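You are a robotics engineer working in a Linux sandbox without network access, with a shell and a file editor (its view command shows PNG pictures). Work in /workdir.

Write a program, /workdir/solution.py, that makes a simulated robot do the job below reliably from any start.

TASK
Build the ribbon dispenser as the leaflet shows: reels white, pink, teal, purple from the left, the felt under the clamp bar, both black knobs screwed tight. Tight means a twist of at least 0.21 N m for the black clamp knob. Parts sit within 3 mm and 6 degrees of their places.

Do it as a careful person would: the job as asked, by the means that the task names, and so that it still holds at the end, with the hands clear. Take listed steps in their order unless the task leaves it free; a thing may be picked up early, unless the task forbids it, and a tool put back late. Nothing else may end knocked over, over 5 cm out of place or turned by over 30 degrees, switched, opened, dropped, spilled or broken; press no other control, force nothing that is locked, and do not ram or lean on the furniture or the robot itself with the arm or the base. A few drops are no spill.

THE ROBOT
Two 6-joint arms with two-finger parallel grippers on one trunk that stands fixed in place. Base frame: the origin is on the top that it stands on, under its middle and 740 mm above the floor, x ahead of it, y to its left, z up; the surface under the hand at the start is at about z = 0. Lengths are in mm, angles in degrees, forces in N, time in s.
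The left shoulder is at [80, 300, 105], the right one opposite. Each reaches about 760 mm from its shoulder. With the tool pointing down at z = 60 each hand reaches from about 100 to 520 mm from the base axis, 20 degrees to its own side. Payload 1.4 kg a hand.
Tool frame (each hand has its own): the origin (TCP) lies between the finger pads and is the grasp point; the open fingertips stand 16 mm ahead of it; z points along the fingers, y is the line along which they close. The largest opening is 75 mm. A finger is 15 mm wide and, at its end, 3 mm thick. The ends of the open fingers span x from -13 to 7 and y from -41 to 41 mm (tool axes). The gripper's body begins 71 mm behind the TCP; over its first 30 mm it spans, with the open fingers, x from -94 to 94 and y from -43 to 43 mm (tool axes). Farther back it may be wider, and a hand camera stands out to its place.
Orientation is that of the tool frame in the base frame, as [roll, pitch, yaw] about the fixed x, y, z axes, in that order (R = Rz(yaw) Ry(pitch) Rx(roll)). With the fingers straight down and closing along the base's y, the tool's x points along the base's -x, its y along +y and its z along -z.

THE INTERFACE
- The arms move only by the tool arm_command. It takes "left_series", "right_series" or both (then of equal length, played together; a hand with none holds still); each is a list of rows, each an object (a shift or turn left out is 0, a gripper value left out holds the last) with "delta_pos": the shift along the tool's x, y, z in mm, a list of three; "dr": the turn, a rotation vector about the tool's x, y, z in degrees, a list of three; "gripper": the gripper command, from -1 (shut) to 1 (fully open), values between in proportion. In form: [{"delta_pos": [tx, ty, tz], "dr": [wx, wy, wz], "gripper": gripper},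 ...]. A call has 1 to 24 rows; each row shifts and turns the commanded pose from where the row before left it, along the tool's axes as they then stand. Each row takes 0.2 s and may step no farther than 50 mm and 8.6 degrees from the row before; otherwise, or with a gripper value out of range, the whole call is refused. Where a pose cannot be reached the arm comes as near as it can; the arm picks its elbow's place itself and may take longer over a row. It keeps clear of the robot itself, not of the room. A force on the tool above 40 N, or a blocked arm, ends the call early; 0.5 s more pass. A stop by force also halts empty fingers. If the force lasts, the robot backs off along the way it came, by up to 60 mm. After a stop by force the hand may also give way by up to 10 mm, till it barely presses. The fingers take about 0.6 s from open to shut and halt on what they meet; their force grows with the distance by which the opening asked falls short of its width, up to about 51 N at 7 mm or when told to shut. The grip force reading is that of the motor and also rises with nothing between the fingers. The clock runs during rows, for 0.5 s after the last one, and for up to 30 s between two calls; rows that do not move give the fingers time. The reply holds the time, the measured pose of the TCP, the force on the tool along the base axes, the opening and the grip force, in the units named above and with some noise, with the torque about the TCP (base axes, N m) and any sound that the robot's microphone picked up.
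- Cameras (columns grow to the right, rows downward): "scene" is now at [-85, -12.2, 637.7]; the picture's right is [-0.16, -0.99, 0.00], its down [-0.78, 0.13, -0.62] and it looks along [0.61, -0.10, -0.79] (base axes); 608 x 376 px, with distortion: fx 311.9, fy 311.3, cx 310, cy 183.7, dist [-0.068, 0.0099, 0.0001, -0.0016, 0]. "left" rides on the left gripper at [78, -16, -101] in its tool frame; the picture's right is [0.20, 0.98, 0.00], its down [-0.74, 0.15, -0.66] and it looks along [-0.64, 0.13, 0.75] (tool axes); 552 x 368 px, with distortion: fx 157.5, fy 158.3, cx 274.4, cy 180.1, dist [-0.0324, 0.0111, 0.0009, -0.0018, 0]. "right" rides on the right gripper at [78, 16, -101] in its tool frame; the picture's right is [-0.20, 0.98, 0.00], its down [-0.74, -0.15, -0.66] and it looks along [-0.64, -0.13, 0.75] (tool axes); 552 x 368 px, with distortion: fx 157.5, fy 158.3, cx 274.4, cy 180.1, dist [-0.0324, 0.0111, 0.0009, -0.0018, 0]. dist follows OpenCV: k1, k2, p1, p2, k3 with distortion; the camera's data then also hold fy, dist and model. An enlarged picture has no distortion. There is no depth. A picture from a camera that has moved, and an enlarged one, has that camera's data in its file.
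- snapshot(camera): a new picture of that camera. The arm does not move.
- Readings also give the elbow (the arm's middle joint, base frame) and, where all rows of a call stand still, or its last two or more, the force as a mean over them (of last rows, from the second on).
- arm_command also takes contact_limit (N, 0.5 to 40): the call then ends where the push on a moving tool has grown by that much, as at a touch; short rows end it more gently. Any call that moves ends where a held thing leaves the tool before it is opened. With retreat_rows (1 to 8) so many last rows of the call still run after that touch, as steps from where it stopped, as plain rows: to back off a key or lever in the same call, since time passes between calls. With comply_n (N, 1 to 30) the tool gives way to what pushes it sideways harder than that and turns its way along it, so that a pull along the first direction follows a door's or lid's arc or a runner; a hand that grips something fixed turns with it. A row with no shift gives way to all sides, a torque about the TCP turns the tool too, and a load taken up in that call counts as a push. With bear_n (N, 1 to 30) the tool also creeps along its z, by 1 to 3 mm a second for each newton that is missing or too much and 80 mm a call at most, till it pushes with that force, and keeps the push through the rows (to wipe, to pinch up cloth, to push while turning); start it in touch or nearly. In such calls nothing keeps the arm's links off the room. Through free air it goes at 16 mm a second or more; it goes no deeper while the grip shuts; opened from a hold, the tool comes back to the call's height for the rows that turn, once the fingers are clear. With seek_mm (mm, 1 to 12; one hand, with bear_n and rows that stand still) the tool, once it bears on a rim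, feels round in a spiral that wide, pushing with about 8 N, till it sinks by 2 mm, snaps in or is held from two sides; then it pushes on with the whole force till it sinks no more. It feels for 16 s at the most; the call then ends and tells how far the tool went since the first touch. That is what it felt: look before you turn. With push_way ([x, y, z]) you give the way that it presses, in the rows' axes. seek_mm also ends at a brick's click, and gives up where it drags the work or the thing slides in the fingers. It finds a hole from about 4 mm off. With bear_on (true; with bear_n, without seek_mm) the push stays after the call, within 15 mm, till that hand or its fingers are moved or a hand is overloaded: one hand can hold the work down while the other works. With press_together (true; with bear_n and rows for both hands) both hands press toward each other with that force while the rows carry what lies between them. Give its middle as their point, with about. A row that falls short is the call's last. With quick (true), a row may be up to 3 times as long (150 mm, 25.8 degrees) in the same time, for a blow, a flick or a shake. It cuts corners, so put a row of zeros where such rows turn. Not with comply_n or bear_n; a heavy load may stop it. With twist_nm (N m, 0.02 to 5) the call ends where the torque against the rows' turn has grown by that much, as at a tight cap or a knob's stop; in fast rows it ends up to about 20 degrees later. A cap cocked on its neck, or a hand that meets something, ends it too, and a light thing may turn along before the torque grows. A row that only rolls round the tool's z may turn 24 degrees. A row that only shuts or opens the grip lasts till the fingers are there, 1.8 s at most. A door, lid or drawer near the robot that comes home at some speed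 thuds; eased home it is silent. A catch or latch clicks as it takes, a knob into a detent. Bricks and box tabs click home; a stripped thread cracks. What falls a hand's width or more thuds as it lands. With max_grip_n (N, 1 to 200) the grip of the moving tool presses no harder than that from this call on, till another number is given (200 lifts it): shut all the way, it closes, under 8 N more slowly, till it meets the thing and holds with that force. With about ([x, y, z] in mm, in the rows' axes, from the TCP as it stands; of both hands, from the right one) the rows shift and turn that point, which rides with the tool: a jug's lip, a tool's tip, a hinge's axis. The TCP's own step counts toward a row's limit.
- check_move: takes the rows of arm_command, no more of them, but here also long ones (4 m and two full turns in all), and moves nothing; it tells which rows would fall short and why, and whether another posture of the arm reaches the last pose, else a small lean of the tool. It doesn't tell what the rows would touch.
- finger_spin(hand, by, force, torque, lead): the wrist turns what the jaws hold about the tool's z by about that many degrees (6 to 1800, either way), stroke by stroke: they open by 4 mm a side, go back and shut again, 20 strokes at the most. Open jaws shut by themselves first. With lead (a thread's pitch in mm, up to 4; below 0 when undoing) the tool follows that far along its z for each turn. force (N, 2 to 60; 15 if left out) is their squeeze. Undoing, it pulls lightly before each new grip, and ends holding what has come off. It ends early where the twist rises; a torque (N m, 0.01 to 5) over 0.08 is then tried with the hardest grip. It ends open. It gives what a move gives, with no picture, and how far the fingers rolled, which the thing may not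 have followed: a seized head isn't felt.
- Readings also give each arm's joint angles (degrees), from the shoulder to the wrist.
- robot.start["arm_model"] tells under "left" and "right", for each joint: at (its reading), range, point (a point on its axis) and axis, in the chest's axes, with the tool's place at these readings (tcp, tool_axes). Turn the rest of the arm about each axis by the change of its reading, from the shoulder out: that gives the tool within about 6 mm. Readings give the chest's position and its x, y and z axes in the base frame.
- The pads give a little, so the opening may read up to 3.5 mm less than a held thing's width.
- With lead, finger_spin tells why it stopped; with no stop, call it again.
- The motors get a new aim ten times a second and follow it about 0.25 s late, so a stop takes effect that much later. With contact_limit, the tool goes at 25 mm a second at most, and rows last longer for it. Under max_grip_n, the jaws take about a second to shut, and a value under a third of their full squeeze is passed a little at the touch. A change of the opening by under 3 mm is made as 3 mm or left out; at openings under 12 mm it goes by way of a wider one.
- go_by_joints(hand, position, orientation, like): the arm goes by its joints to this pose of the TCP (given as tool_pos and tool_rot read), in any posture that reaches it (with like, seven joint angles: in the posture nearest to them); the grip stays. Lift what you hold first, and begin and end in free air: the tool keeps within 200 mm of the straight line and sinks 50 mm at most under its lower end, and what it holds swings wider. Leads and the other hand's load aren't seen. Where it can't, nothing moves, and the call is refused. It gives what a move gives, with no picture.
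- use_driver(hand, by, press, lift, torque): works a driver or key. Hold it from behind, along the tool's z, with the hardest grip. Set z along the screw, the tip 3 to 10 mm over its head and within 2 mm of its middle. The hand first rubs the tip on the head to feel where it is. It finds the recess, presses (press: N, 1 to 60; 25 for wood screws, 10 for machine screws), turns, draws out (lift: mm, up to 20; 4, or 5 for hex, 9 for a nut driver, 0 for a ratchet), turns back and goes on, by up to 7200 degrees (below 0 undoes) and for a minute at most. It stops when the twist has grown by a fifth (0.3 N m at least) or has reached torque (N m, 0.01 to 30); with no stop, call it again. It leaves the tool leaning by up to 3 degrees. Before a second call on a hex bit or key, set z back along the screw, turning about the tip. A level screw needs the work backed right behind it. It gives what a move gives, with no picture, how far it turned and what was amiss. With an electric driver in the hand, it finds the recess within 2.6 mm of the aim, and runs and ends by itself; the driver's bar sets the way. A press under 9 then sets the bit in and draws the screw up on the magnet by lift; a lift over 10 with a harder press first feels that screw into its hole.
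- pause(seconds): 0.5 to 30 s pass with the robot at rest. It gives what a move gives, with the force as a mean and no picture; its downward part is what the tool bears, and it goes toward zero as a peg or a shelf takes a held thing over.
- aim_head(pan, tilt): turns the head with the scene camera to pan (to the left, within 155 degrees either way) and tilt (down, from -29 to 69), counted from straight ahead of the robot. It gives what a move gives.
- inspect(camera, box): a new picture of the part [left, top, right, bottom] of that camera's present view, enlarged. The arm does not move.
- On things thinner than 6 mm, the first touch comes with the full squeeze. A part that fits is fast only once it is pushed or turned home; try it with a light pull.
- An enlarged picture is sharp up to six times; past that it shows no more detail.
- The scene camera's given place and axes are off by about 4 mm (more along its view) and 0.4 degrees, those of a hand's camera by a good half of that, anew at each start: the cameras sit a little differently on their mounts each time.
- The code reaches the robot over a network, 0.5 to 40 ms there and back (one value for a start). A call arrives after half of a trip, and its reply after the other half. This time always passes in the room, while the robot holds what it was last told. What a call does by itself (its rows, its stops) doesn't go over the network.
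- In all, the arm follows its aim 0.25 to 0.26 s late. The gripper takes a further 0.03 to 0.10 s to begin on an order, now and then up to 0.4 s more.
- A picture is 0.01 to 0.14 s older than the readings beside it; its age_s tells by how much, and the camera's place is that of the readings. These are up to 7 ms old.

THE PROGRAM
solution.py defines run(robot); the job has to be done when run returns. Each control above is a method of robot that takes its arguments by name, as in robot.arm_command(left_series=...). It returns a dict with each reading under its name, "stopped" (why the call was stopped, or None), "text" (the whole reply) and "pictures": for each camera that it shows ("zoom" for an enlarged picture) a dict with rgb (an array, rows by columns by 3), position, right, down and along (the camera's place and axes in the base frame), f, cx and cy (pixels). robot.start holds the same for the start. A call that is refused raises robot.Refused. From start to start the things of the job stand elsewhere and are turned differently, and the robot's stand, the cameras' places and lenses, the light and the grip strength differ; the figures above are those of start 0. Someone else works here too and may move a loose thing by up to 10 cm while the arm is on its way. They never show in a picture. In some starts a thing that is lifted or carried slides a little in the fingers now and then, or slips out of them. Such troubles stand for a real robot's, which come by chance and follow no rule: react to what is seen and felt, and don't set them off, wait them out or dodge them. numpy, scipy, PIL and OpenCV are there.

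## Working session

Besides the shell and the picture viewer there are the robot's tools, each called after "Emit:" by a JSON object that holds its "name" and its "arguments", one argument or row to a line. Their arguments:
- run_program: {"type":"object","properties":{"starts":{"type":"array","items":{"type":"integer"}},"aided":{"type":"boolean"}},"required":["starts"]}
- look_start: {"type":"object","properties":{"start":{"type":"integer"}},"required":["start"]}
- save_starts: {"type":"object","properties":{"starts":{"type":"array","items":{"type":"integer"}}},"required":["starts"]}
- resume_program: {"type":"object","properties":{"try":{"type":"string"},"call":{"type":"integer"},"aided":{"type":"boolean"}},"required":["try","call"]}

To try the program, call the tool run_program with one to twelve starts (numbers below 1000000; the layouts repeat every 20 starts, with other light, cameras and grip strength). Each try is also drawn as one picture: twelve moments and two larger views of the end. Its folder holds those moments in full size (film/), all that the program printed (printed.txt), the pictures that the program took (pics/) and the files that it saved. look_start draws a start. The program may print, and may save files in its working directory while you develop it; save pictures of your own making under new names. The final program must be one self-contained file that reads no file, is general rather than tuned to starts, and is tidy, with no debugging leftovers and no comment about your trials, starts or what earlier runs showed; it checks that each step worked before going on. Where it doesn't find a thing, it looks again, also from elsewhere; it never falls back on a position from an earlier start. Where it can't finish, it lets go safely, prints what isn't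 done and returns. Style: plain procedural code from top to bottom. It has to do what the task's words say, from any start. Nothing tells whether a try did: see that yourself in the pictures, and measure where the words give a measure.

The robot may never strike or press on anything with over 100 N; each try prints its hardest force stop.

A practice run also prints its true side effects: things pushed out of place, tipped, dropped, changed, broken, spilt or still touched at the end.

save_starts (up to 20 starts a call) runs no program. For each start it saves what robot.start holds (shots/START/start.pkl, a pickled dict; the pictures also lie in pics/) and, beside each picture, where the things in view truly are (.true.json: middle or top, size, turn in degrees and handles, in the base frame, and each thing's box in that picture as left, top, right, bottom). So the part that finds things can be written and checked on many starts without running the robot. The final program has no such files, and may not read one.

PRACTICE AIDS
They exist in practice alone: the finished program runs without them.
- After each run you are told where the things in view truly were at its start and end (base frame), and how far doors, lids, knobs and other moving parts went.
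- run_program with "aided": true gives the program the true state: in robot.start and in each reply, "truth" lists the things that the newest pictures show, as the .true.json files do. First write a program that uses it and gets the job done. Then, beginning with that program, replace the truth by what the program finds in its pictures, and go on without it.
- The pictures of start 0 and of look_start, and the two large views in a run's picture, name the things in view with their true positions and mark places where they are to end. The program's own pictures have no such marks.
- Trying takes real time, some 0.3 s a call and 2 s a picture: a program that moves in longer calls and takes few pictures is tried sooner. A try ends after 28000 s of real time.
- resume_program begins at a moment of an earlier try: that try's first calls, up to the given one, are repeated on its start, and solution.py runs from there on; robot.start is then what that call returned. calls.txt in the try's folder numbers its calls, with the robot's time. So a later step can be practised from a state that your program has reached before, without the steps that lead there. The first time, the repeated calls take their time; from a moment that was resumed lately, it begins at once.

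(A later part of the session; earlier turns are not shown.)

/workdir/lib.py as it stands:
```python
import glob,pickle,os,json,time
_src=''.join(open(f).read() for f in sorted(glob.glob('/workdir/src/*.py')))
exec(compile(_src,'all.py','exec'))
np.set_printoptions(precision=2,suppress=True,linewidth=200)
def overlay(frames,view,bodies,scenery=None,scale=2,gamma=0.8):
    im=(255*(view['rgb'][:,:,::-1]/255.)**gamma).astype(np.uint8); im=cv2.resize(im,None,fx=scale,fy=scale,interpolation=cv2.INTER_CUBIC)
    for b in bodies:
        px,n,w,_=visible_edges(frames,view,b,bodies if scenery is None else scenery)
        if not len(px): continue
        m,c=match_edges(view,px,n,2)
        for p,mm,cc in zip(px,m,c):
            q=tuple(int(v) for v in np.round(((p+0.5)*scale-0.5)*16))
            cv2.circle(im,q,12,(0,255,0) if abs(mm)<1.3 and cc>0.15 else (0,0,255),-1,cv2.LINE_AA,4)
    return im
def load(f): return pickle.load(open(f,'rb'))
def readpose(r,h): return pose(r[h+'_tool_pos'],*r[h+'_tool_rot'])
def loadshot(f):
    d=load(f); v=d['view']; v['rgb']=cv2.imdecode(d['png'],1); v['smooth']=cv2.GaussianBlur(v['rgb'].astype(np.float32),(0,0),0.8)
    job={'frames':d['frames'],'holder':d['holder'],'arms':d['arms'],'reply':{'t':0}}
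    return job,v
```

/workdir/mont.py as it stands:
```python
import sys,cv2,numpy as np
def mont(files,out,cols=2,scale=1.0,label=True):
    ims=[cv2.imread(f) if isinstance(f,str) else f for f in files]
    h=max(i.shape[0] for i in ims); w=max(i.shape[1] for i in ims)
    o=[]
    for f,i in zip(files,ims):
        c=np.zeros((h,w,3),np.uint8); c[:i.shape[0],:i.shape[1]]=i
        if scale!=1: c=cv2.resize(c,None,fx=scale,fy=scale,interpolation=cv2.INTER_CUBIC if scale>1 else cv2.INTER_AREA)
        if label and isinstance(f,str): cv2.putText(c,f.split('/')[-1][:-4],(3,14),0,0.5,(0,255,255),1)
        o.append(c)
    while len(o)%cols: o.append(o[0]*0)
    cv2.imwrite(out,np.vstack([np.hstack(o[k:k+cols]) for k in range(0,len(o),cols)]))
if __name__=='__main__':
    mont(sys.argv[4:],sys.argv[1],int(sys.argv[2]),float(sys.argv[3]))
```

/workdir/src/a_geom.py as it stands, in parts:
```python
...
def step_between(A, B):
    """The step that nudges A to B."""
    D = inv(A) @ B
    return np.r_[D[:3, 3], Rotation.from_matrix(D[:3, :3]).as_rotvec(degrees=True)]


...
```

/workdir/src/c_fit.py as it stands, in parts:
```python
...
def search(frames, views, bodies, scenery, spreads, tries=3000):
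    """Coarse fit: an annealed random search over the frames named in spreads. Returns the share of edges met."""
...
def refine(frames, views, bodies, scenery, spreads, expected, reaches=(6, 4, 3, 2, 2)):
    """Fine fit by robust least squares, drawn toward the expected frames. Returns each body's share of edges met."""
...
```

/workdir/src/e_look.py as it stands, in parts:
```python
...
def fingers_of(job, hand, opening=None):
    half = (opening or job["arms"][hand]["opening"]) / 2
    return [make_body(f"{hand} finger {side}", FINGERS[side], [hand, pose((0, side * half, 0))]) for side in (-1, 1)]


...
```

Emit:
{"name": "run_program", "arguments": {
  "starts": [2,3,5,6,8,9,10,12,13,15,16,18]
}}

```text
start 2: the program ran to its end; ended at 7 s after 12 calls; force stops 0; side effects: none; picture: runs/021_start2/film.png
truly, at the start (base frame, mm): wooden upright middle [326.0, 324.0, 47.0], turned -85.0 degrees; wooden upright middle [330.0, 278.0, 47.0], turned -85.0 degrees; wooden upright middle [334.0, 232.0, 47.0], turned -85.0 degrees; wooden upright middle [338.0, 186.0, 47.0], turned -85.0 degrees; wooden upright middle [342.0, 140.0, 47.0], turned -85.0 degrees; white lace reel middle [325.0, -325.0, 34.0], turned 0.0 degrees; teal ribbon reel middle [325.0, -415.0, 34.0], turned 0.0 degrees; purple ribbon reel middle [225.0, -325.0, 34.0], turned 0.0 degrees; green felt strip middle [190.0, 219.0, 19.0], turned -85.0 degrees; silver clamp bar middle [245.0, 224.0, 20.0], turned -85.0 degrees; black clamp knob middle [129.0, -247.0, 7.0], turned 57.0 degrees; black clamp knob middle [306.0, -246.0, 15.0], turned 47.0 degrees; board of uprights middle [279.0, 227.0, 8.0], turned -85.0 degrees; small pink lace top middle [552.0,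 277.0, 31.0], its own corners (two of the hem, then the upper outer ends) [[568.0, 350.0, 10.0], [616.0, 185.0, 2.0], [547.0, 252.0, 1.0], [533.0, 273.0, 1.0]], the middle of its top edge [612.0, 247.0, 2.0], 15% lying open; board of reels middle [275.0, -345.0, 7.0], turned -90.0 degrees; green shorts middle [546.0, -388.0, 37.0], its own corners (two of the hem, then the upper outer ends) [[508.0, -364.0, 1.0], [527.0, -450.0, 2.0], [577.0, -412.0, 2.0], [592.0, -363.0, 1.0]], the middle of its top edge [638.0, -382.0, 6.0], 24% lying open
truly, at the end (base frame, mm): wooden upright middle [326.0, 324.0, 47.0], turned -85.0 degrees; wooden upright middle [330.0, 278.0, 47.0], turned -85.0 degrees; wooden upright middle [334.0, 232.0, 47.0], turned -85.0 degrees; wooden upright middle [338.0, 186.0, 47.0], turned -85.0 degrees; wooden upright middle [342.0, 140.0, 47.0], turned -85.0 degrees; white lace reel middle [325.0, -325.0, 34.0], turned 0.0 degrees; pink ribbon reel middle [225.0, -415.0, 34.0], turned 0.0 degrees; teal ribbon reel middle [325.0, -415.0, 34.0], turned 0.0 degrees; purple ribbon reel middle [225.0, -325.0, 34.0], turned 0.0 degrees; green felt strip middle [190.0, 219.0, 19.0], turned -85.0 degrees; silver clamp bar middle [245.0, 224.0, 20.0], turned -85.0 degrees; black clamp knob middle [129.0, -247.0, 7.0], turned 57.0 degrees; black clamp knob middle [306.0, -246.0, 15.0], turned 47.0 degrees; board of reels middle [275.0, -345.0, 7.0], turned -90.0 degrees; board of uprights middle [279.0, 227.0, 8.0], turned -85.0 degrees; green shorts middle [546.0, -388.0, 37.0], its own corners (two of the hem, then the upper outer ends) [[508.0, -364.0, 1.0], [527.0, -450.0, 2.0], [577.0, -412.0, 2.0], [592.0, -363.0, 1.0]], the middle of its top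 edge [638.0, -382.0, 6.0], 24% lying open

start 3: the program ran to its end; ended at 7 s after 12 calls; force stops 0; side effects: none; picture: runs/021_start3/film.png
truly, at the start (base frame, mm): wooden upright middle [327.0, 237.0, 47.0], turned -86.0 degrees; wooden upright middle [330.0, 191.0, 47.0], turned -86.0 degrees; wooden upright middle [333.0, 145.0, 47.0], turned -86.0 degrees; wooden upright middle [336.0, 99.0, 47.0], turned -86.0 degrees; wooden upright middle [339.0, 53.0, 47.0], turned -86.0 degrees; white lace reel middle [325.0, -425.0, 34.0], turned 0.0 degrees; pink ribbon reel middle [225.0, -515.0, 34.0], turned 0.0 degrees; teal ribbon reel middle [325.0, -515.0, 34.0], turned 0.0 degrees; green felt strip middle [188.0, 136.0, 19.0], turned -86.0 degrees; silver clamp bar middle [243.0, 140.0, 20.0], turned -86.0 degrees; black clamp knob middle [292.0, -336.0, 15.0], turned -99.0 degrees; black clamp knob middle [350.0, -363.0, 15.0], turned -68.0 degrees; purple sock middle [546.0, 307.0, 19.0], its own corners (two of the hem, then the upper outer ends) [[492.0, 277.0, 3.0], [598.0, 326.0, 1.0], [564.0, 342.0, 2.0], [551.0, 343.0, 7.0]], the middle of its top edge [566.0, 320.0, 51.0], 38% lying open; dispenser leaflet middle [526.0, -148.0, 133.0], turned -87.0 degrees; purple sock middle [553.0, 377.0, 16.0], its own corners (two of the hem, then the upper outer ends) [[488.0, 361.0, 3.0], [571.0, 411.0, 9.0], [540.0, 426.0, 2.0], [585.0, 416.0, 19.0]], the middle of its top edge [586.0, 362.0, 15.0], 40% lying open; small pink lace top middle [552.0, 177.0, 31.0], its own corners (two of the hem, then the upper outer ends) [[568.0, 250.0, 10.0], [616.0, 85.0, 2.0], [547.0, 152.0, 1.0], [533.0, 173.0, 1.0]], the middle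 of its top edge [612.0, 147.0, 2.0], 15% lying open
truly, at the end (base frame, mm): wooden upright middle [327.0, 237.0, 47.0], turned -86.0 degrees; wooden upright middle [330.0, 191.0, 47.0], turned -86.0 degrees; wooden upright middle [333.0, 145.0, 47.0], turned -86.0 degrees; wooden upright middle [336.0, 99.0, 47.0], turned -86.0 degrees; wooden upright middle [339.0, 53.0, 47.0], turned -86.0 degrees; white lace reel middle [325.0, -425.0, 34.0], turned 0.0 degrees; pink ribbon reel middle [225.0, -515.0, 34.0], turned 0.0 degrees; teal ribbon reel middle [325.0, -515.0, 34.0], turned 0.0 degrees; purple ribbon reel middle [225.0, -425.0, 34.0], turned 0.0 degrees; green felt strip middle [188.0, 136.0, 19.0], turned -86.0 degrees; silver clamp bar middle [243.0, 140.0, 20.0], turned -86.0 degrees; black clamp knob middle [292.0, -336.0, 15.0], turned -99.0 degrees; black clamp knob middle [350.0, -363.0, 15.0], turned -68.0 degrees; board of reels middle [275.0, -445.0, 7.0], turned -90.0 degrees; dispenser base middle [264.0, -160.0, 25.0], turned -90.0 degrees; board of uprights middle [278.0, 142.0, 8.0], turned -86.0 degrees

start 5: the program ran to its end; ended at 7 s after 12 calls; force stops 0; side effects: none; picture: runs/021_start5/film.png
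truly, at the start (base frame, mm): wooden upright middle [402.0, 329.0, 47.0], turned -92.0 degrees; wooden upright middle [400.0, 283.0, 47.0], turned -92.0 degrees; wooden upright middle [399.0, 237.0, 47.0], turned -92.0 degrees; wooden upright middle [398.0, 191.0, 47.0], turned -92.0 degrees; wooden upright middle [397.0, 145.0, 47.0], turned -92.0 degrees; white lace reel middle [374.0, -329.0, 34.0], turned 0.0 degrees; pink ribbon reel middle [274.0, -418.0, 34.0], turned 0.0 degrees; teal ribbon reel middle [374.0, -419.0, 34.0], turned 0.0 degrees; purple ribbon reel middle [274.0, -328.0, 34.0], turned 0.0 degrees; green felt strip middle [254.0, 241.0, 19.0], turned -92.0 degrees; silver clamp bar middle [309.0, 239.0, 20.0], turned -92.0 degrees; black clamp knob middle [265.0, -276.0, 15.0], turned -62.0 degrees; black clamp knob middle [390.0, -214.0, 11.0], turned -178.0 degrees; board of uprights middle [344.0, 238.0, 8.0], turned -92.0 degrees; board of reels middle [324.0, -348.0, 7.0], turned -90.0 degrees; small pink lace top middle [602.0, 277.0, 31.0], its own corners (two of the hem, then the upper outer ends) [[618.0, 350.0, 10.0], [666.0, 185.0, 2.0], [597.0, 252.0, 1.0], [583.0, 273.0, 1.0]], the middle of its top edge [662.0, 247.0, 2.0], 15% lying open
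truly, at the end (base frame, mm): wooden upright middle [402.0, 329.0, 47.0], turned -92.0 degrees; wooden upright middle [400.0, 283.0, 47.0], turned -92.0 degrees; wooden upright middle [399.0, 237.0, 47.0], turned -92.0 degrees; wooden upright middle [398.0, 191.0, 47.0], turned -92.0 degrees; wooden upright middle [397.0, 145.0, 47.0], turned -92.0 degrees; white lace reel middle [374.0, -329.0, 34.0], turned 0.0 degrees; pink ribbon reel middle [274.0, -418.0, 34.0], turned 0.0 degrees; teal ribbon reel middle [374.0, -419.0, 34.0], turned 0.0 degrees; purple ribbon reel middle [274.0, -328.0, 34.0], turned 0.0 degrees; green felt strip middle [254.0, 241.0, 19.0], turned -92.0 degrees; silver clamp bar middle [309.0, 239.0, 20.0], turned -92.0 degrees; black clamp knob middle [265.0, -276.0, 15.0], turned -62.0 degrees; black clamp knob middle [390.0, -214.0, 11.0], turned -178.0 degrees; board of reels middle [324.0, -348.0, 7.0], turned -90.0 degrees; board of uprights middle [344.0, 238.0, 8.0], turned -92.0 degrees; purple sock middle [596.0, 407.0, 19.0], its own corners (two of the hem, then the upper outer ends) [[542.0, 377.0, 3.0], [648.0, 426.0, 1.0], [614.0, 442.0, 2.0], [601.0, 443.0, 7.0]], the middle of its top edge [616.0, 420.0, 51.0], 38% lying open

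start 6: the program ran to its end; ended at 7 s after 12 calls; force stops 0; side effects: none; picture: runs/021_start6/film.png
truly, at the start (base frame, mm): wooden upright middle [389.0, 329.0, 47.0], turned -96.0 degrees; wooden upright middle [384.0, 284.0, 47.0], turned -96.0 degrees; wooden upright middle [380.0, 238.0, 47.0], turned -96.0 degrees; wooden upright middle [375.0, 192.0, 47.0], turned -96.0 degrees; wooden upright middle [370.0, 146.0, 47.0], turned -96.0 degrees; white lace reel middle [373.0, -309.0, 34.0], turned 0.0 degrees; pink ribbon reel middle [274.0, -399.0, 34.0], turned 0.0 degrees; teal ribbon reel middle [374.0, -399.0, 34.0], turned 0.0 degrees; purple ribbon reel middle [273.0, -309.0, 34.0], turned 0.0 degrees; green felt strip middle [235.0, 253.0, 19.0], turned -96.0 degrees; silver clamp bar middle [290.0, 247.0, 20.0], turned -96.0 degrees; black clamp knob middle [213.0, -254.0, 11.0], turned 29.0 degrees; black clamp knob middle [363.0, -239.0, 15.0], turned -90.0 degrees; board of uprights middle [325.0, 243.0, 8.0], turned -96.0 degrees; board of reels middle [323.0, -329.0, 7.0], turned -90.0 degrees; small pink lace top middle [602.0, 277.0, 31.0], its own corners (two of the hem, then the upper outer ends) [[618.0, 350.0, 10.0], [666.0, 185.0, 2.0], [597.0, 252.0, 1.0], [583.0, 273.0, 1.0]], the middle of its top edge [662.0, 247.0, 2.0], 15% lying open
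truly, at the end (base frame, mm): wooden upright middle [389.0, 329.0, 47.0], turned -96.0 degrees; wooden upright middle [384.0, 284.0, 47.0], turned -96.0 degrees; wooden upright middle [380.0, 238.0, 47.0], turned -96.0 degrees; wooden upright middle [375.0, 192.0, 47.0], turned -96.0 degrees; wooden upright middle [370.0, 146.0, 47.0], turned -96.0 degrees; white lace reel middle [373.0, -309.0, 34.0], turned 0.0 degrees; pink ribbon reel middle [274.0, -399.0, 34.0], turned 0.0 degrees; teal ribbon reel middle [374.0, -399.0, 34.0], turned 0.0 degrees; purple ribbon reel middle [273.0, -309.0, 34.0], turned 0.0 degrees; green felt strip middle [235.0, 253.0, 19.0], turned -96.0 degrees; silver clamp bar middle [290.0, 247.0, 20.0], turned -96.0 degrees; black clamp knob middle [213.0, -254.0, 11.0], turned 29.0 degrees; black clamp knob middle [363.0, -239.0, 15.0], turned -90.0 degrees; board of reels middle [323.0, -329.0, 7.0], turned -90.0 degrees; board of uprights middle [325.0, 243.0, 8.0], turned -96.0 degrees; green shorts middle [596.0, -388.0, 37.0], its own corners (two of the hem, then the upper outer ends) [[558.0, -364.0, 1.0], [577.0, -450.0, 2.0], [627.0, -412.0, 2.0], [642.0, -363.0, 1.0]], the middle of its top edge [688.0, -382.0, 6.0], 24% lying open

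start 8: the program ran to its end; ended at 7 s after 12 calls; force stops 0; side effects: none; picture: runs/021_start8/film.png
truly, at the start (base frame, mm): wooden upright middle [380.0, 327.0, 47.0], turned -88.0 degrees; wooden upright middle [381.0, 281.0, 47.0], turned -88.0 degrees; wooden upright middle [383.0, 235.0, 47.0], turned -88.0 degrees; wooden upright middle [384.0, 189.0, 47.0], turned -88.0 degrees; wooden upright middle [385.0, 143.0, 47.0], turned -88.0 degrees; white lace reel middle [375.0, -325.0, 34.0], turned 0.0 degrees; pink ribbon reel middle [275.0, -415.0, 34.0], turned 0.0 degrees; teal ribbon reel middle [375.0, -415.0, 34.0], turned 0.0 degrees; purple ribbon reel middle [275.0, -325.0, 34.0], turned 0.0 degrees; green felt strip middle [238.0, 231.0, 19.0], turned -88.0 degrees; silver clamp bar middle [293.0, 232.0, 20.0], turned -88.0 degrees; black clamp knob middle [272.0, -243.0, 15.0], turned -79.0 degrees; black clamp knob middle [410.0, -228.0, 15.0], turned -106.0 degrees; board of uprights middle [328.0, 233.0, 8.0], turned -88.0 degrees; board of reels middle [325.0, -345.0, 7.0], turned -90.0 degrees; small pink lace top middle [602.0, 277.0, 31.0], its own corners (two of the hem, then the upper outer ends) [[618.0, 350.0, 10.0], [666.0, 185.0, 2.0], [597.0, 252.0, 1.0], [583.0, 273.0, 1.0]], the middle of its top edge [662.0, 247.0, 2.0], 15% lying open
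truly, at the end (base frame, mm): wooden upright middle [380.0, 327.0, 47.0], turned -88.0 degrees; wooden upright middle [381.0, 281.0, 47.0], turned -88.0 degrees; wooden upright middle [383.0, 235.0, 47.0], turned -88.0 degrees; wooden upright middle [384.0, 189.0, 47.0], turned -88.0 degrees; wooden upright middle [385.0, 143.0, 47.0], turned -88.0 degrees; white lace reel middle [375.0, -325.0, 34.0], turned 0.0 degrees; pink ribbon reel middle [275.0, -415.0, 34.0], turned 0.0 degrees; teal ribbon reel middle [375.0, -415.0, 34.0], turned 0.0 degrees; purple ribbon reel middle [275.0, -325.0, 34.0], turned 0.0 degrees; green felt strip middle [238.0, 231.0, 19.0], turned -88.0 degrees; silver clamp bar middle [293.0, 232.0, 20.0], turned -88.0 degrees; black clamp knob middle [272.0, -243.0, 15.0], turned -79.0 degrees; black clamp knob middle [410.0, -228.0, 15.0], turned -106.0 degrees; board of reels middle [325.0, -345.0, 7.0], turned -90.0 degrees; board of uprights middle [328.0, 233.0, 8.0], turned -88.0 degrees; purple sock middle [596.0, 407.0, 19.0], its own corners (two of the hem, then the upper outer ends) [[542.0, 377.0, 3.0], [648.0, 426.0, 1.0], [614.0, 442.0, 2.0], [601.0, 443.0, 7.0]], the middle of its top edge [616.0, 420.0, 51.0], 38% lying open

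start 9: the program ran to its end; ended at 7 s after 12 calls; force stops 0; side effects: none; picture: runs/021_start9/film.png
truly, at the start (base frame, mm): wooden upright middle [400.0, 272.0, 47.0], turned -88.0 degrees; wooden upright middle [401.0, 226.0, 47.0], turned -88.0 degrees; wooden upright middle [402.0, 180.0, 47.0], turned -88.0 degrees; wooden upright middle [403.0, 134.0, 47.0], turned -88.0 degrees; wooden upright middle [405.0, 88.0, 47.0], turned -88.0 degrees; white lace reel middle [379.0, -375.0, 34.0], turned -1.0 degrees; pink ribbon reel middle [278.0, -463.0, 34.0], turned -1.0 degrees; teal ribbon reel middle [378.0, -465.0, 34.0], turned -1.0 degrees; purple ribbon reel middle [279.0, -373.0, 34.0], turned -1.0 degrees; green felt strip middle [257.0, 176.0, 19.0], turned -88.0 degrees; silver clamp bar middle [312.0, 178.0, 20.0], turned -88.0 degrees; black clamp knob middle [290.0, -303.0, 15.0], turned -91.0 degrees; black clamp knob middle [431.0, -269.0, 13.0], turned 172.0 degrees; board of uprights middle [347.0, 179.0, 8.0], turned -88.0 degrees; board of reels middle [329.0, -394.0, 7.0], turned -91.0 degrees; small pink lace top middle [602.0, 227.0, 31.0], its own corners (two of the hem, then the upper outer ends) [[618.0, 300.0, 10.0], [666.0, 135.0, 2.0], [597.0, 202.0, 1.0], [583.0, 223.0, 1.0]], the middle of its top edge [662.0, 197.0, 2.0], 15% lying open
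truly, at the end (base frame, mm): wooden upright middle [400.0, 272.0, 47.0], turned -88.0 degrees; wooden upright middle [401.0, 226.0, 47.0], turned -88.0 degrees; wooden upright middle [402.0, 180.0, 47.0], turned -88.0 degrees; wooden upright middle [403.0, 134.0, 47.0], turned -88.0 degrees; wooden upright middle [405.0, 88.0, 47.0], turned -88.0 degrees; white lace reel middle [379.0, -375.0, 34.0], turned -1.0 degrees; pink ribbon reel middle [278.0, -463.0, 34.0], turned -1.0 degrees; teal ribbon reel middle [378.0, -465.0, 34.0], turned -1.0 degrees; purple ribbon reel middle [279.0, -373.0, 34.0], turned -1.0 degrees; green felt strip middle [257.0, 176.0, 19.0], turned -88.0 degrees; silver clamp bar middle [312.0, 178.0, 20.0], turned -88.0 degrees; black clamp knob middle [290.0, -303.0, 15.0], turned -91.0 degrees; black clamp knob middle [431.0, -269.0, 13.0], turned 172.0 degrees; board of reels middle [329.0, -394.0, 7.0], turned -91.0 degrees; board of uprights middle [347.0, 179.0, 8.0], turned -88.0 degrees; dispenser base middle [314.0, -110.0, 25.0], turned -90.0 degrees

start 10: the program ran to its end; ended at 6 s after 12 calls; force stops 0; side effects: none; picture: runs/021_start10/film.png
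truly, at the start (base frame, mm): wooden upright middle [403.0, 213.0, 47.0], turned -94.0 degrees; wooden upright middle [400.0, 167.0, 47.0], turned -94.0 degrees; wooden upright middle [396.0, 121.0, 47.0], turned -94.0 degrees; wooden upright middle [393.0, 75.0, 47.0], turned -94.0 degrees; wooden upright middle [389.0, 29.0, 47.0], turned -94.0 degrees; white lace reel middle [383.0, -429.0, 34.0], turned -4.0 degrees; pink ribbon reel middle [277.0, -512.0, 34.0], turned -4.0 degrees; teal ribbon reel middle [377.0, -519.0, 34.0], turned -4.0 degrees; purple ribbon reel middle [283.0, -422.0, 34.0], turned -4.0 degrees; green felt strip middle [252.0, 132.0, 19.0], turned -94.0 degrees; silver clamp bar middle [306.0, 128.0, 20.0], turned -94.0 degrees; black clamp knob middle [149.0, -349.0, 7.0], turned 105.0 degrees; black clamp knob middle [384.0, -370.0, 15.0], turned -134.0 degrees; board of reels middle [332.0, -446.0, 7.0], turned -94.0 degrees; board of uprights middle [341.0, 125.0, 8.0], turned -94.0 degrees; purple sock middle [596.0, 307.0, 19.0], its own corners (two of the hem, then the upper outer ends) [[542.0, 277.0, 3.0], [648.0, 326.0, 1.0], [614.0, 342.0, 2.0], [601.0, 343.0, 7.0]], the middle of its top edge [616.0, 320.0, 51.0], 38% lying open
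truly, at the end (base frame, mm): wooden upright middle [403.0, 213.0, 47.0], turned -94.0 degrees; wooden upright middle [400.0, 167.0, 47.0], turned -94.0 degrees; wooden upright middle [396.0, 121.0, 47.0], turned -94.0 degrees; wooden upright middle [393.0, 75.0, 47.0], turned -94.0 degrees; wooden upright middle [389.0, 29.0, 47.0], turned -94.0 degrees; white lace reel middle [383.0, -429.0, 34.0], turned -4.0 degrees; pink ribbon reel middle [277.0, -512.0, 34.0], turned -4.0 degrees; teal ribbon reel middle [377.0, -519.0, 34.0], turned -4.0 degrees; purple ribbon reel middle [283.0, -422.0, 34.0], turned -4.0 degrees; green felt strip middle [252.0, 132.0, 19.0], turned -94.0 degrees; silver clamp bar middle [306.0, 128.0, 20.0], turned -94.0 degrees; black clamp knob middle [149.0, -349.0, 7.0], turned 105.0 degrees; black clamp knob middle [384.0, -370.0, 15.0], turned -134.0 degrees; board of reels middle [332.0, -446.0, 7.0], turned -94.0 degrees; dispenser base middle [314.0, -160.0, 25.0], turned -90.0 degrees; board of uprights middle [341.0, 125.0, 8.0], turned -94.0 degrees

start 12: the program ran to its end; ended at 7 s after 12 calls; force stops 0; side effects: none; picture: runs/021_start12/film.png
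truly, at the start (base frame, mm): wooden upright middle [394.0, 378.0, 47.0], turned -91.0 degrees; wooden upright middle [393.0, 332.0, 47.0], turned -91.0 degrees; wooden upright middle [392.0, 286.0, 47.0], turned -91.0 degrees; wooden upright middle [390.0, 240.0, 47.0], turned -91.0 degrees; wooden upright middle [389.0, 194.0, 47.0], turned -91.0 degrees; white lace reel middle [375.0, -275.0, 34.0], turned 0.0 degrees; pink ribbon reel middle [275.0, -365.0, 34.0], turned 0.0 degrees; teal ribbon reel middle [375.0, -365.0, 34.0], turned 0.0 degrees; purple ribbon reel middle [275.0, -275.0, 34.0], turned 0.0 degrees; green felt strip middle [247.0, 290.0, 19.0], turned -91.0 degrees; silver clamp bar middle [302.0, 288.0, 20.0], turned -91.0 degrees; black clamp knob middle [182.0, -233.0, 7.0], turned -85.0 degrees; black clamp knob middle [357.0, -164.0, 12.0], turned 170.0 degrees; board of uprights middle [337.0, 287.0, 8.0], turned -91.0 degrees; board of reels middle [325.0, -295.0, 7.0], turned -90.0 degrees; small pink lace top middle [602.0, 327.0, 31.0], its own corners (two of the hem, then the upper outer ends) [[618.0, 400.0, 10.0], [666.0, 235.0, 2.0], [597.0, 302.0, 1.0], [583.0, 323.0, 1.0]], the middle of its top edge [662.0, 297.0, 2.0], 15% lying open
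truly, at the end (base frame, mm): wooden upright middle [394.0, 378.0, 47.0], turned -91.0 degrees; wooden upright middle [393.0, 332.0, 47.0], turned -91.0 degrees; wooden upright middle [392.0, 286.0, 47.0], turned -91.0 degrees; wooden upright middle [390.0, 240.0, 47.0], turned -91.0 degrees; wooden upright middle [389.0, 194.0, 47.0], turned -91.0 degrees; white lace reel middle [375.0, -275.0, 34.0], turned 0.0 degrees; pink ribbon reel middle [275.0, -365.0, 34.0], turned 0.0 degrees; teal ribbon reel middle [375.0, -365.0, 34.0], turned 0.0 degrees; purple ribbon reel middle [275.0, -275.0, 34.0], turned 0.0 degrees; green felt strip middle [247.0, 290.0, 19.0], turned -91.0 degrees; silver clamp bar middle [302.0, 288.0, 20.0], turned -91.0 degrees; black clamp knob middle [182.0, -233.0, 7.0], turned -85.0 degrees; black clamp knob middle [357.0, -164.0, 12.0], turned 170.0 degrees; board of reels middle [325.0, -295.0, 7.0], turned -90.0 degrees; board of uprights middle [337.0, 287.0, 8.0], turned -91.0 degrees; purple sock middle [596.0, 457.0, 19.0], its own corners (two of the hem, then the upper outer ends) [[542.0, 427.0, 3.0], [648.0, 476.0, 1.0], [614.0, 492.0, 2.0], [601.0, 493.0, 7.0]], the middle of its top edge [616.0, 470.0, 51.0], 38% lying open

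start 13: the program ran to its end; ended at 7 s after 12 calls; force stops 0; side effects: none; picture: runs/021_start13/film.png
truly, at the start (base frame, mm): wooden upright middle [383.0, 322.0, 47.0], turned -85.0 degrees; wooden upright middle [387.0, 276.0, 47.0], turned -85.0 degrees; wooden upright middle [391.0, 231.0, 47.0], turned -85.0 degrees; wooden upright middle [395.0, 185.0, 47.0], turned -85.0 degrees; wooden upright middle [399.0, 139.0, 47.0], turned -85.0 degrees; white lace reel middle [378.0, -334.0, 34.0], turned -2.0 degrees; pink ribbon reel middle [275.0, -421.0, 34.0], turned -2.0 degrees; teal ribbon reel middle [375.0, -424.0, 34.0], turned -2.0 degrees; purple ribbon reel middle [278.0, -331.0, 34.0], turned -2.0 degrees; green felt strip middle [247.0, 217.0, 19.0], turned -85.0 degrees; silver clamp bar middle [301.0, 222.0, 20.0], turned -85.0 degrees; black clamp knob middle [240.0, -257.0, 15.0], turned 155.0 degrees; black clamp knob middle [383.0, -272.0, 15.0], turned -154.0 degrees; board of uprights middle [336.0, 226.0, 8.0], turned -85.0 degrees; board of reels middle [327.0, -353.0, 7.0], turned -92.0 degrees; small pink lace top middle [602.0, 277.0, 31.0], its own corners (two of the hem, then the upper outer ends) [[618.0, 350.0, 10.0], [666.0, 185.0, 2.0], [597.0, 252.0, 1.0], [583.0, 273.0, 1.0]], the middle of its top edge [662.0, 247.0, 2.0], 15% lying open
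truly, at the end (base frame, mm): wooden upright middle [383.0, 322.0, 47.0], turned -85.0 degrees; wooden upright middle [387.0, 276.0, 47.0], turned -85.0 degrees; wooden upright middle [391.0, 231.0, 47.0], turned -85.0 degrees; wooden upright middle [395.0, 185.0, 47.0], turned -85.0 degrees; wooden upright middle [399.0, 139.0, 47.0], turned -85.0 degrees; white lace reel middle [378.0, -334.0, 34.0], turned -2.0 degrees; pink ribbon reel middle [275.0, -421.0, 34.0], turned -2.0 degrees; teal ribbon reel middle [375.0, -424.0, 34.0], turned -2.0 degrees; purple ribbon reel middle [278.0, -331.0, 34.0], turned -2.0 degrees; green felt strip middle [247.0, 217.0, 19.0], turned -85.0 degrees; silver clamp bar middle [301.0, 222.0, 20.0], turned -85.0 degrees; black clamp knob middle [240.0, -257.0, 15.0], turned 155.0 degrees; black clamp knob middle [383.0, -272.0, 15.0], turned -154.0 degrees; board of reels middle [327.0, -353.0, 7.0], turned -92.0 degrees; board of uprights middle [336.0, 226.0, 8.0], turned -85.0 degrees; green shorts middle [596.0, -388.0, 37.0], its own corners (two of the hem, then the upper outer ends) [[558.0, -364.0, 1.0], [577.0, -450.0, 2.0], [627.0, -412.0, 2.0], [642.0, -363.0, 1.0]], the middle of its top edge [688.0, -382.0, 6.0], 24% lying open

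start 15: the program ran to its end; ended at 7 s after 12 calls; force stops 0; side effects: none; picture: runs/021_start15/film.png
truly, at the start (base frame, mm): wooden upright middle [387.0, 319.0, 47.0], turned -88.0 degrees; wooden upright middle [388.0, 273.0, 47.0], turned -88.0 degrees; wooden upright middle [390.0, 227.0, 47.0], turned -88.0 degrees; wooden upright middle [391.0, 181.0, 47.0], turned -88.0 degrees; wooden upright middle [393.0, 135.0, 47.0], turned -88.0 degrees; white lace reel middle [378.0, -324.0, 34.0], turned -3.0 degrees; pink ribbon reel middle [273.0, -407.0, 34.0], turned -3.0 degrees; teal ribbon reel middle [373.0, -413.0, 34.0], turned -3.0 degrees; purple ribbon reel middle [278.0, -318.0, 34.0], turned -3.0 degrees; green felt strip middle [245.0, 222.0, 19.0], turned -88.0 degrees; silver clamp bar middle [300.0, 224.0, 20.0], turned -88.0 degrees; black clamp knob middle [268.0, -247.0, 15.0], turned 15.0 degrees; black clamp knob middle [438.0, -250.0, 13.0], turned 22.0 degrees; board of uprights middle [335.0, 225.0, 8.0], turned -88.0 degrees; board of reels middle [327.0, -341.0, 7.0], turned -93.0 degrees; small pink lace top middle [602.0, 277.0, 31.0], its own corners (two of the hem, then the upper outer ends) [[618.0, 350.0, 10.0], [666.0, 185.0, 2.0], [597.0, 252.0, 1.0], [583.0, 273.0, 1.0]], the middle of its top edge [662.0, 247.0, 2.0], 15% lying open
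truly, at the end (base frame, mm): wooden upright middle [387.0, 319.0, 47.0], turned -88.0 degrees; wooden upright middle [388.0, 273.0, 47.0], turned -88.0 degrees; wooden upright middle [390.0, 227.0, 47.0], turned -88.0 degrees; wooden upright middle [391.0, 181.0, 47.0], turned -88.0 degrees; wooden upright middle [393.0, 135.0, 47.0], turned -88.0 degrees; white lace reel middle [378.0, -324.0, 34.0], turned -3.0 degrees; pink ribbon reel middle [273.0, -407.0, 34.0], turned -3.0 degrees; teal ribbon reel middle [373.0, -413.0, 34.0], turned -3.0 degrees; purple ribbon reel middle [278.0, -318.0, 34.0], turned -3.0 degrees; green felt strip middle [245.0, 222.0, 19.0], turned -88.0 degrees; silver clamp bar middle [300.0, 224.0, 20.0], turned -88.0 degrees; black clamp knob middle [268.0, -247.0, 15.0], turned 15.0 degrees; black clamp knob middle [438.0, -250.0, 13.0], turned 22.0 degrees; board of reels middle [327.0, -341.0, 7.0], turned -93.0 degrees; board of uprights middle [335.0, 225.0, 8.0], turned -88.0 degrees; green shorts middle [596.0, -388.0, 37.0], its own corners (two of the hem, then the upper outer ends) [[558.0, -364.0, 1.0], [577.0, -450.0, 2.0], [627.0, -412.0, 2.0], [642.0, -363.0, 1.0]], the middle of its top edge [688.0, -382.0, 6.0], 24% lying open

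start 16: the program ran to its end; ended at 7 s after 12 calls; force stops 0; side effects: none; picture: runs/021_start16/film.png
truly, at the start (base frame, mm): wooden upright middle [398.0, 328.0, 47.0], turned -91.0 degrees; wooden upright middle [398.0, 282.0, 47.0], turned -91.0 degrees; wooden upright middle [397.0, 236.0, 47.0], turned -91.0 degrees; wooden upright middle [396.0, 190.0, 47.0], turned -91.0 degrees; wooden upright middle [395.0, 144.0, 47.0], turned -91.0 degrees; white lace reel middle [375.0, -325.0, 34.0], turned 0.0 degrees; pink ribbon reel middle [275.0, -415.0, 34.0], turned 0.0 degrees; teal ribbon reel middle [375.0, -415.0, 34.0], turned 0.0 degrees; purple ribbon reel middle [275.0, -325.0, 34.0], turned 0.0 degrees; green felt strip middle [252.0, 238.0, 19.0], turned -91.0 degrees; silver clamp bar middle [307.0, 237.0, 20.0], turned -91.0 degrees; black clamp knob middle [210.0, -236.0, 7.0], turned 54.0 degrees; black clamp knob middle [391.0, -216.0, 13.0], turned -9.0 degrees; board of uprights middle [342.0, 237.0, 8.0], turned -91.0 degrees; board of reels middle [325.0, -345.0, 7.0], turned -90.0 degrees; small pink lace top middle [602.0, 277.0, 31.0], its own corners (two of the hem, then the upper outer ends) [[618.0, 350.0, 10.0], [666.0, 185.0, 2.0], [597.0, 252.0, 1.0], [583.0, 273.0, 1.0]], the middle of its top edge [662.0, 247.0, 2.0], 15% lying open
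truly, at the end (base frame, mm): wooden upright middle [398.0, 328.0, 47.0], turned -91.0 degrees; wooden upright middle [398.0, 282.0, 47.0], turned -91.0 degrees; wooden upright middle [397.0, 236.0, 47.0], turned -91.0 degrees; wooden upright middle [396.0, 190.0, 47.0], turned -91.0 degrees; wooden upright middle [395.0, 144.0, 47.0], turned -91.0 degrees; white lace reel middle [375.0, -325.0, 34.0], turned 0.0 degrees; pink ribbon reel middle [275.0, -415.0, 34.0], turned 0.0 degrees; teal ribbon reel middle [375.0, -415.0, 34.0], turned 0.0 degrees; purple ribbon reel middle [275.0, -325.0, 34.0], turned 0.0 degrees; green felt strip middle [252.0, 238.0, 19.0], turned -91.0 degrees; silver clamp bar middle [307.0, 237.0, 20.0], turned -91.0 degrees; black clamp knob middle [210.0, -236.0, 7.0], turned 54.0 degrees; black clamp knob middle [391.0, -216.0, 13.0], turned -9.0 degrees; board of reels middle [325.0, -345.0, 7.0], turned -90.0 degrees; board of uprights middle [342.0, 237.0, 8.0], turned -91.0 degrees; green shorts middle [596.0, -388.0, 37.0], its own corners (two of the hem, then the upper outer ends) [[558.0, -364.0, 1.0], [577.0, -450.0, 2.0], [627.0, -412.0, 2.0], [642.0, -363.0, 1.0]], the middle of its top edge [688.0, -382.0, 6.0], 24% lying open

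start 18: the program ran to its end; ended at 7 s after 12 calls; force stops 0; side effects: none; picture: runs/021_start18/film.png
truly, at the start (base frame, mm): wooden upright middle [401.0, 324.0, 47.0], turned -97.0 degrees; wooden upright middle [395.0, 278.0, 47.0], turned -97.0 degrees; wooden upright middle [389.0, 233.0, 47.0], turned -97.0 degrees; wooden upright middle [383.0, 187.0, 47.0], turned -97.0 degrees; wooden upright middle [377.0, 141.0, 47.0], turned -97.0 degrees; white lace reel middle [383.0, -327.0, 34.0], turned 1.0 degrees; pink ribbon reel middle [284.0, -418.0, 34.0], turned 1.0 degrees; teal ribbon reel middle [384.0, -417.0, 34.0], turned 1.0 degrees; purple ribbon reel middle [283.0, -328.0, 34.0], turned 1.0 degrees; green felt strip middle [245.0, 251.0, 19.0], turned -97.0 degrees; silver clamp bar middle [300.0, 244.0, 20.0], turned -97.0 degrees; black clamp knob middle [235.0, -244.0, 15.0], turned -108.0 degrees; black clamp knob middle [394.0, -230.0, 15.0], turned -55.0 degrees; board of uprights middle [335.0, 240.0, 8.0], turned -97.0 degrees; board of reels middle [333.0, -348.0, 7.0], turned -89.0 degrees; small pink lace top middle [602.0, 277.0, 31.0], its own corners (two of the hem, then the upper outer ends) [[618.0, 350.0, 10.0], [666.0, 185.0, 2.0], [597.0, 252.0, 1.0], [583.0, 273.0, 1.0]], the middle of its top edge [662.0, 247.0, 2.0], 15% lying open
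truly, at the end (base frame, mm): wooden upright middle [401.0, 324.0, 47.0], turned -97.0 degrees; wooden upright middle [395.0, 278.0, 47.0], turned -97.0 degrees; wooden upright middle [389.0, 233.0, 47.0], turned -97.0 degrees; wooden upright middle [383.0, 187.0, 47.0], turned -97.0 degrees; wooden upright middle [377.0, 141.0, 47.0], turned -97.0 degrees; white lace reel middle [383.0, -327.0, 34.0], turned 1.0 degrees; pink ribbon reel middle [284.0, -418.0, 34.0], turned 1.0 degrees; teal ribbon reel middle [384.0, -417.0, 34.0], turned 1.0 degrees; purple ribbon reel middle [283.0, -328.0, 34.0], turned 1.0 degrees; green felt strip middle [245.0, 251.0, 19.0], turned -97.0 degrees; silver clamp bar middle [300.0, 244.0, 20.0], turned -97.0 degrees; black clamp knob middle [235.0, -244.0, 15.0], turned -108.0 degrees; black clamp knob middle [394.0, -230.0, 15.0], turned -55.0 degrees; board of reels middle [333.0, -348.0, 7.0], turned -89.0 degrees; board of uprights middle [335.0, 240.0, 8.0], turned -97.0 degrees; green shorts middle [596.0, -388.0, 37.0], its own corners (two of the hem, then the upper outer ends) [[558.0, -364.0, 1.0], [577.0, -450.0, 2.0], [627.0, -412.0, 2.0], [642.0, -363.0, 1.0]], the middle of its top edge [688.0, -382.0, 6.0], 24% lying open
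```

```bash
cd /workdir && grep -h mount runs/021_*/log.txt | cut -c1-160 | sed 's/np.float64//g' | awk '{print $3,$7,$11}' | tr '\n' ' '; python3 mont.py /tmp/m.png 1 0.62 runs/021_start3/o/003.jpg runs/021_start10/o/003.jpg
```

```text
left (1.0), (1.0)} right (0.8997928712971243), (0.7555277291357095)} left (0.9696291988603843), (1.0)} right (1.0), (1.0)} left (1.0), (1.0)} right (1.0), (0.9511382621444211)} left (1.0), (1.0)} right (1.0), (0.9702907700632174)} left (1.0), (1.0)} right (1.0), (1.0)} left (0.9696331751449403), (1.0)} right (0.6232140821017793), (0.5774178267386334)} left (1.0), (1.0)} right (1.0), (0.9710897055626305)} left (0.9712026538335667), (1.0)} right (1.0), (0.9514361548310588)} left (1.0), (1.0)} right (1.0), (1.0)} left (1.0), (1.0)} right (1.0), (0.9698438132844384)} left (1.0), (1.0)} right (1.0), (1.0)} left (1.0), (1.0)} right (1.0), (0.9710599029234445)} 
```

View /tmp/m.png

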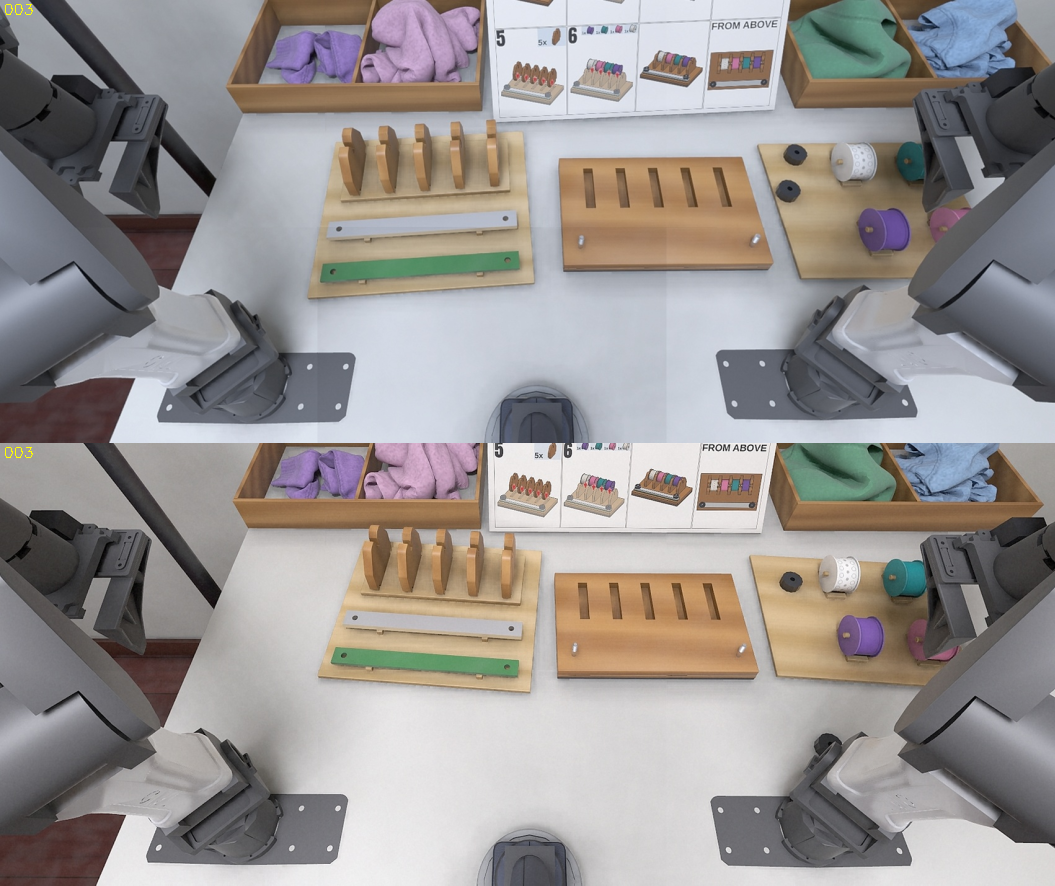

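```bash
cd /workdir && python3 - <<'E'
import pickle,json,numpy as np
d=pickle.load(open('shots/0/start.pkl','rb'))
m=d['arm_model']['right']
for k in m: print(k,np.round(m[k],2).tolist())
for s in range(20):
    T=json.load(open(f'shots/{s}/pics/000_scene.true.json'))['things']
    print(s,[(t['centre'],round(np.hypot(t['centre'][0]-80,t['centre'][1]+300)),t['tilt']) for t in T if 'knob' in t['name']])
E
python3 mont.py /tmp/m.png 2 0.8 runs/021_start2/o/002.jpg runs/021_start18/o/002.jpg runs/021_start3/o/002.jpg runs/021_start10/o/002.jpg; grep -H 'mount right' runs/021*/log.txt | grep -E '\(0\.[5-8]' | cut -c1-60
```

```text
at [0.41, 26.65, 0.0, 73.69, 81.67, 89.65, 0.25]
range [[-148.0, 173.0], [-88.0, 118.0], [0.0, 0.0], [2.0, 175.0], [-88.0, 88.0], [2.0, 178.0], [-118.0, 118.0]]
point [[60.0, -300.0, -40.9], [80.0, -299.8, 0.0], [80.0, -299.8, 0.0], [198.4, -299.0, 236.0], [450.2, -297.2, 251.0], [487.1, -297.0, 175.7], [446.4, -297.0, 141.8]]
axis [[0.0, 0.0, 1.0], [-0.01, 1.0, 0.0], [0.0, 0.0, 0.0], [-0.01, 1.0, 0.0], [-0.01, 1.0, 0.0], [-1.0, -0.01, 0.04], [-0.04, 0.01, -1.0]]
runs/021_start10/log.txt:   4.0 mount right {'right finger -
runs/021_start18/log.txt:   5.2 mount right {'right finger -Traceback (most recent call last):
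  File "<stdin>", line 4, in <module>
    return _wrapfunc(a, 'round', decimals=decimals, out=out)
    return _wrapit(obj, method, *args, **kwds)
    result = getattr(arr, method)(*args, **kwds)
numpy._core._exceptions._UFuncOutputCastingError: Cannot cast ufunc 'multiply' output from dtype('float64') to dtype('bool') with casting rule 'same_kind'
```

View /tmp/m.png

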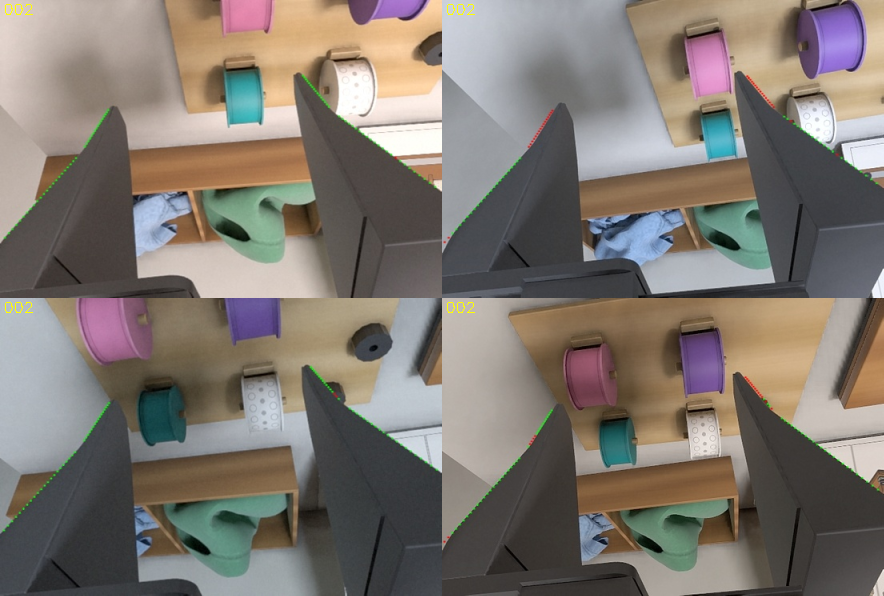

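```bash
cd /workdir && for d in runs/021_*; do echo -n "$d "; grep -h 'mount' $d/log.txt | sed 's/.*} //' | tr '\n' ' '; echo; done; python3 - <<'E'
from lib import *
for s in range(20):
    T=json.load(open(f'shots/{s}/pics/000_scene.true.json'))['things']
    print(s,[(t['centre'],round(np.hypot(t['centre'][0]-60,t['centre'][1]+300)),t['tilt']) for t in T if 'knob' in t['name']])
for s in (18,10,2):
    job,v=loadshot(f'runs/021_start{s}/o/002.pkl'); F=job['frames']
    print(s,job['arms']['right']['opening'],step_between(np.eye(4),F['right mount']))
    for sp in ([1.5,1.5,2.5,.2,.2,.2],[2.5,2.5,3.5,.3,.3,.3],[2.5,2.5,3.5,1,1,1]):
        G=dict(F); S={'right mount':np.array(sp)}
        sc=search(G,[v],fingers_of(job,'right'),[],S)
        print(round(sc,2),refine(G,[v],fingers_of(job,'right'),[],S,F)[0].values(),step_between(F['right mount'],G['right mount']))
E
```

```text
runs/021_start10 [ 1.53 -0.79 -0.39  0.02  0.07  0.  ] [ 1.11 -0.01 -2.26  0.04  0.02 -0.05] 
runs/021_start12 [ 0.36  1.43  1.07 -0.03  0.04  0.04] [-1.57  1.22  0.46  0.01 -0.08 -0.01] 
runs/021_start13 [-0.82  4.58  1.88 -0.07 -0.02  0.03] [ 3.61 -0.8  -1.1   0.04  0.15 -0.03] 
runs/021_start15 [-0.26 -2.05 -1.89  0.07 -0.01  0.02] [-0.48 -0.18 -2.54  0.06 -0.03  0.  ] 
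runs/021_start16 [ 1.47 -0.56 -1.93  0.06  0.09  0.04] [-0.13 -1.49 -2.55  0.08  0.03  0.09] 
runs/021_start18 [ 0.69  3.69  1.35 -0.03  0.05  0.01] [ 0.52  0.58 -1.76  0.03  0.01 -0.01] 
runs/021_start2 [-0.4  -1.22 -3.87  0.08 -0.04 -0.06] [ 1.13  0.52 -2.48  0.05  0.04 -0.01] 
runs/021_start3 [-0.74 -1.63 -1.8   0.05  0.01  0.1 ] [ 0.11  2.2   2.3  -0.05 -0.   -0.03] 
runs/021_start5 [-0.52 -1.09 -0.57  0.02 -0.01  0.05] [-1.04 -1.53 -0.17  0.03 -0.04  0.01] 
runs/021_start6 [-1.33  0.64  1.65 -0.05 -0.07 -0.01] [-0.25 -0.81  1.06 -0.01  0.    0.02] 
runs/021_start8 [-0.21 -0.79  0.17  0.02 -0.03 -0.04] [-1.8   1.64  1.44 -0.02 -0.08  0.01] 
runs/021_start9 [-2.42  0.41  2.76 -0.06 -0.09  0.09] [ 1.44  0.35 -2.57  0.05  0.04 -0.05] 
0 [([314.0, -262.0, 15.0], 257, 0), ([408.0, -225.0, 15.0], 356, 0)]
1 [([172.0, -248.0, 7.0], 123, 0), ([360.0, -243.0, 15.0], 305, 0)]
2 [([129.0, -247.0, 7.0], 87, 0), ([306.0, -246.0, 15.0], 252, 0)]
3 [([292.0, -336.0, 15.0], 235, 0), ([350.0, -363.0, 15.0], 297, 0)]
4 [([262.0, -281.0, 15.0], 203, 0), ([348.0, -299.0, 15.0], 288, 0)]
5 [([265.0, -276.0, 15.0], 206, 0), ([390.0, -214.0, 11.0], 341, 21)]
6 [([213.0, -254.0, 11.0], 160, 23), ([363.0, -239.0, 15.0], 309, 0)]
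7 [([211.0, -236.0, 7.0], 164, 0), ([420.0, -224.0, 15.0], 368, 0)]
8 [([272.0, -243.0, 15.0], 220, 0), ([410.0, -228.0, 15.0], 357, 0)]
9 [([290.0, -303.0, 15.0], 230, 0), ([431.0, -269.0, 13.0], 372, 31)]
10 [([149.0, -349.0, 7.0], 102, 0), ([384.0, -370.0, 15.0], 331, 0)]
11 [([269.0, -237.0, 15.0], 218, 0), ([422.0, -221.0, 15.0], 371, 0)]
12 [([182.0, -233.0, 7.0], 139, 0), ([357.0, -164.0, 12.0], 327, 29)]
13 [([240.0, -257.0, 15.0], 185, 0), ([383.0, -272.0, 15.0], 324, 0)]
14 [([257.0, -219.0, 15.0], 213, 0), ([423.0, -180.0, 15.0], 382, 0)]
15 [([268.0, -247.0, 15.0], 215, 0), ([438.0, -250.0, 13.0], 381, 33)]
16 [([210.0, -236.0, 7.0], 163, 0), ([391.0, -216.0, 13.0], 341, 33)]
17 [([190.0, -217.0, 7.0], 154, 0), ([364.0, -125.0, 15.0], 351, 0)]
18 [([235.0, -244.0, 15.0], 184, 0), ([394.0, -230.0, 15.0], 341, 0)]
19 [([313.0, -262.0, 15.0], 256, 0), ([369.0, -227.0, 15.0], 318, 0)]
18 75.0 [  78.18   16.63 -102.01  -29.45  -36.22   96.86]
0.92 dict_values([np.float64(0.8412120248829378), np.float64(0.8864704834820323)]) [ 0.06  0.95 -2.38  0.05  0.    0.02]
0.93 dict_values([np.float64(0.9719223750317677), np.float64(0.9157611416882397)]) [ 0.08  1.74 -4.27  0.09 -0.02 -0.01]
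0.92 dict_values([np.float64(0.9440028974411135), np.float64(0.915734045656495)]) [ 0.28  1.9  -3.62  0.32 -0.11 -0.03]
10 74.9 [  79.8    17.11 -102.22  -29.27  -36.2    96.67]
0.97 dict_values([np.float64(0.944509959331855), np.float64(0.9208997469404632)]) [ 0.04  0.71 -1.82  0.03 -0.01 -0.01]
0.98 dict_values([np.float64(0.9720774385956874), np.float64(0.9384776099609562)]) [ 0.07  1.26 -3.22  0.05  0.    0.02]
0.97 dict_values([np.float64(0.97210908416959), np.float64(0.9383906140397946)]) [ 0.16  1.36 -2.97  0.16 -0.02  0.05]
2 75.0 [  79.51   17.45 -102.71  -29.55  -36.1    96.91]
0.98 dict_values([np.float64(1.0), np.float64(1.0)]) [ 0.02  0.42 -0.98  0.02  0.    0.01]
0.98 dict_values([np.float64(1.0), np.float64(1.0)]) [ 0.03  0.53 -1.23  0.03 -0.    0.01]
0.99 dict_values([np.float64(1.0), np.float64(1.0)]) [ 0.07  0.58 -1.04  0.1  -0.01  0.02]
```

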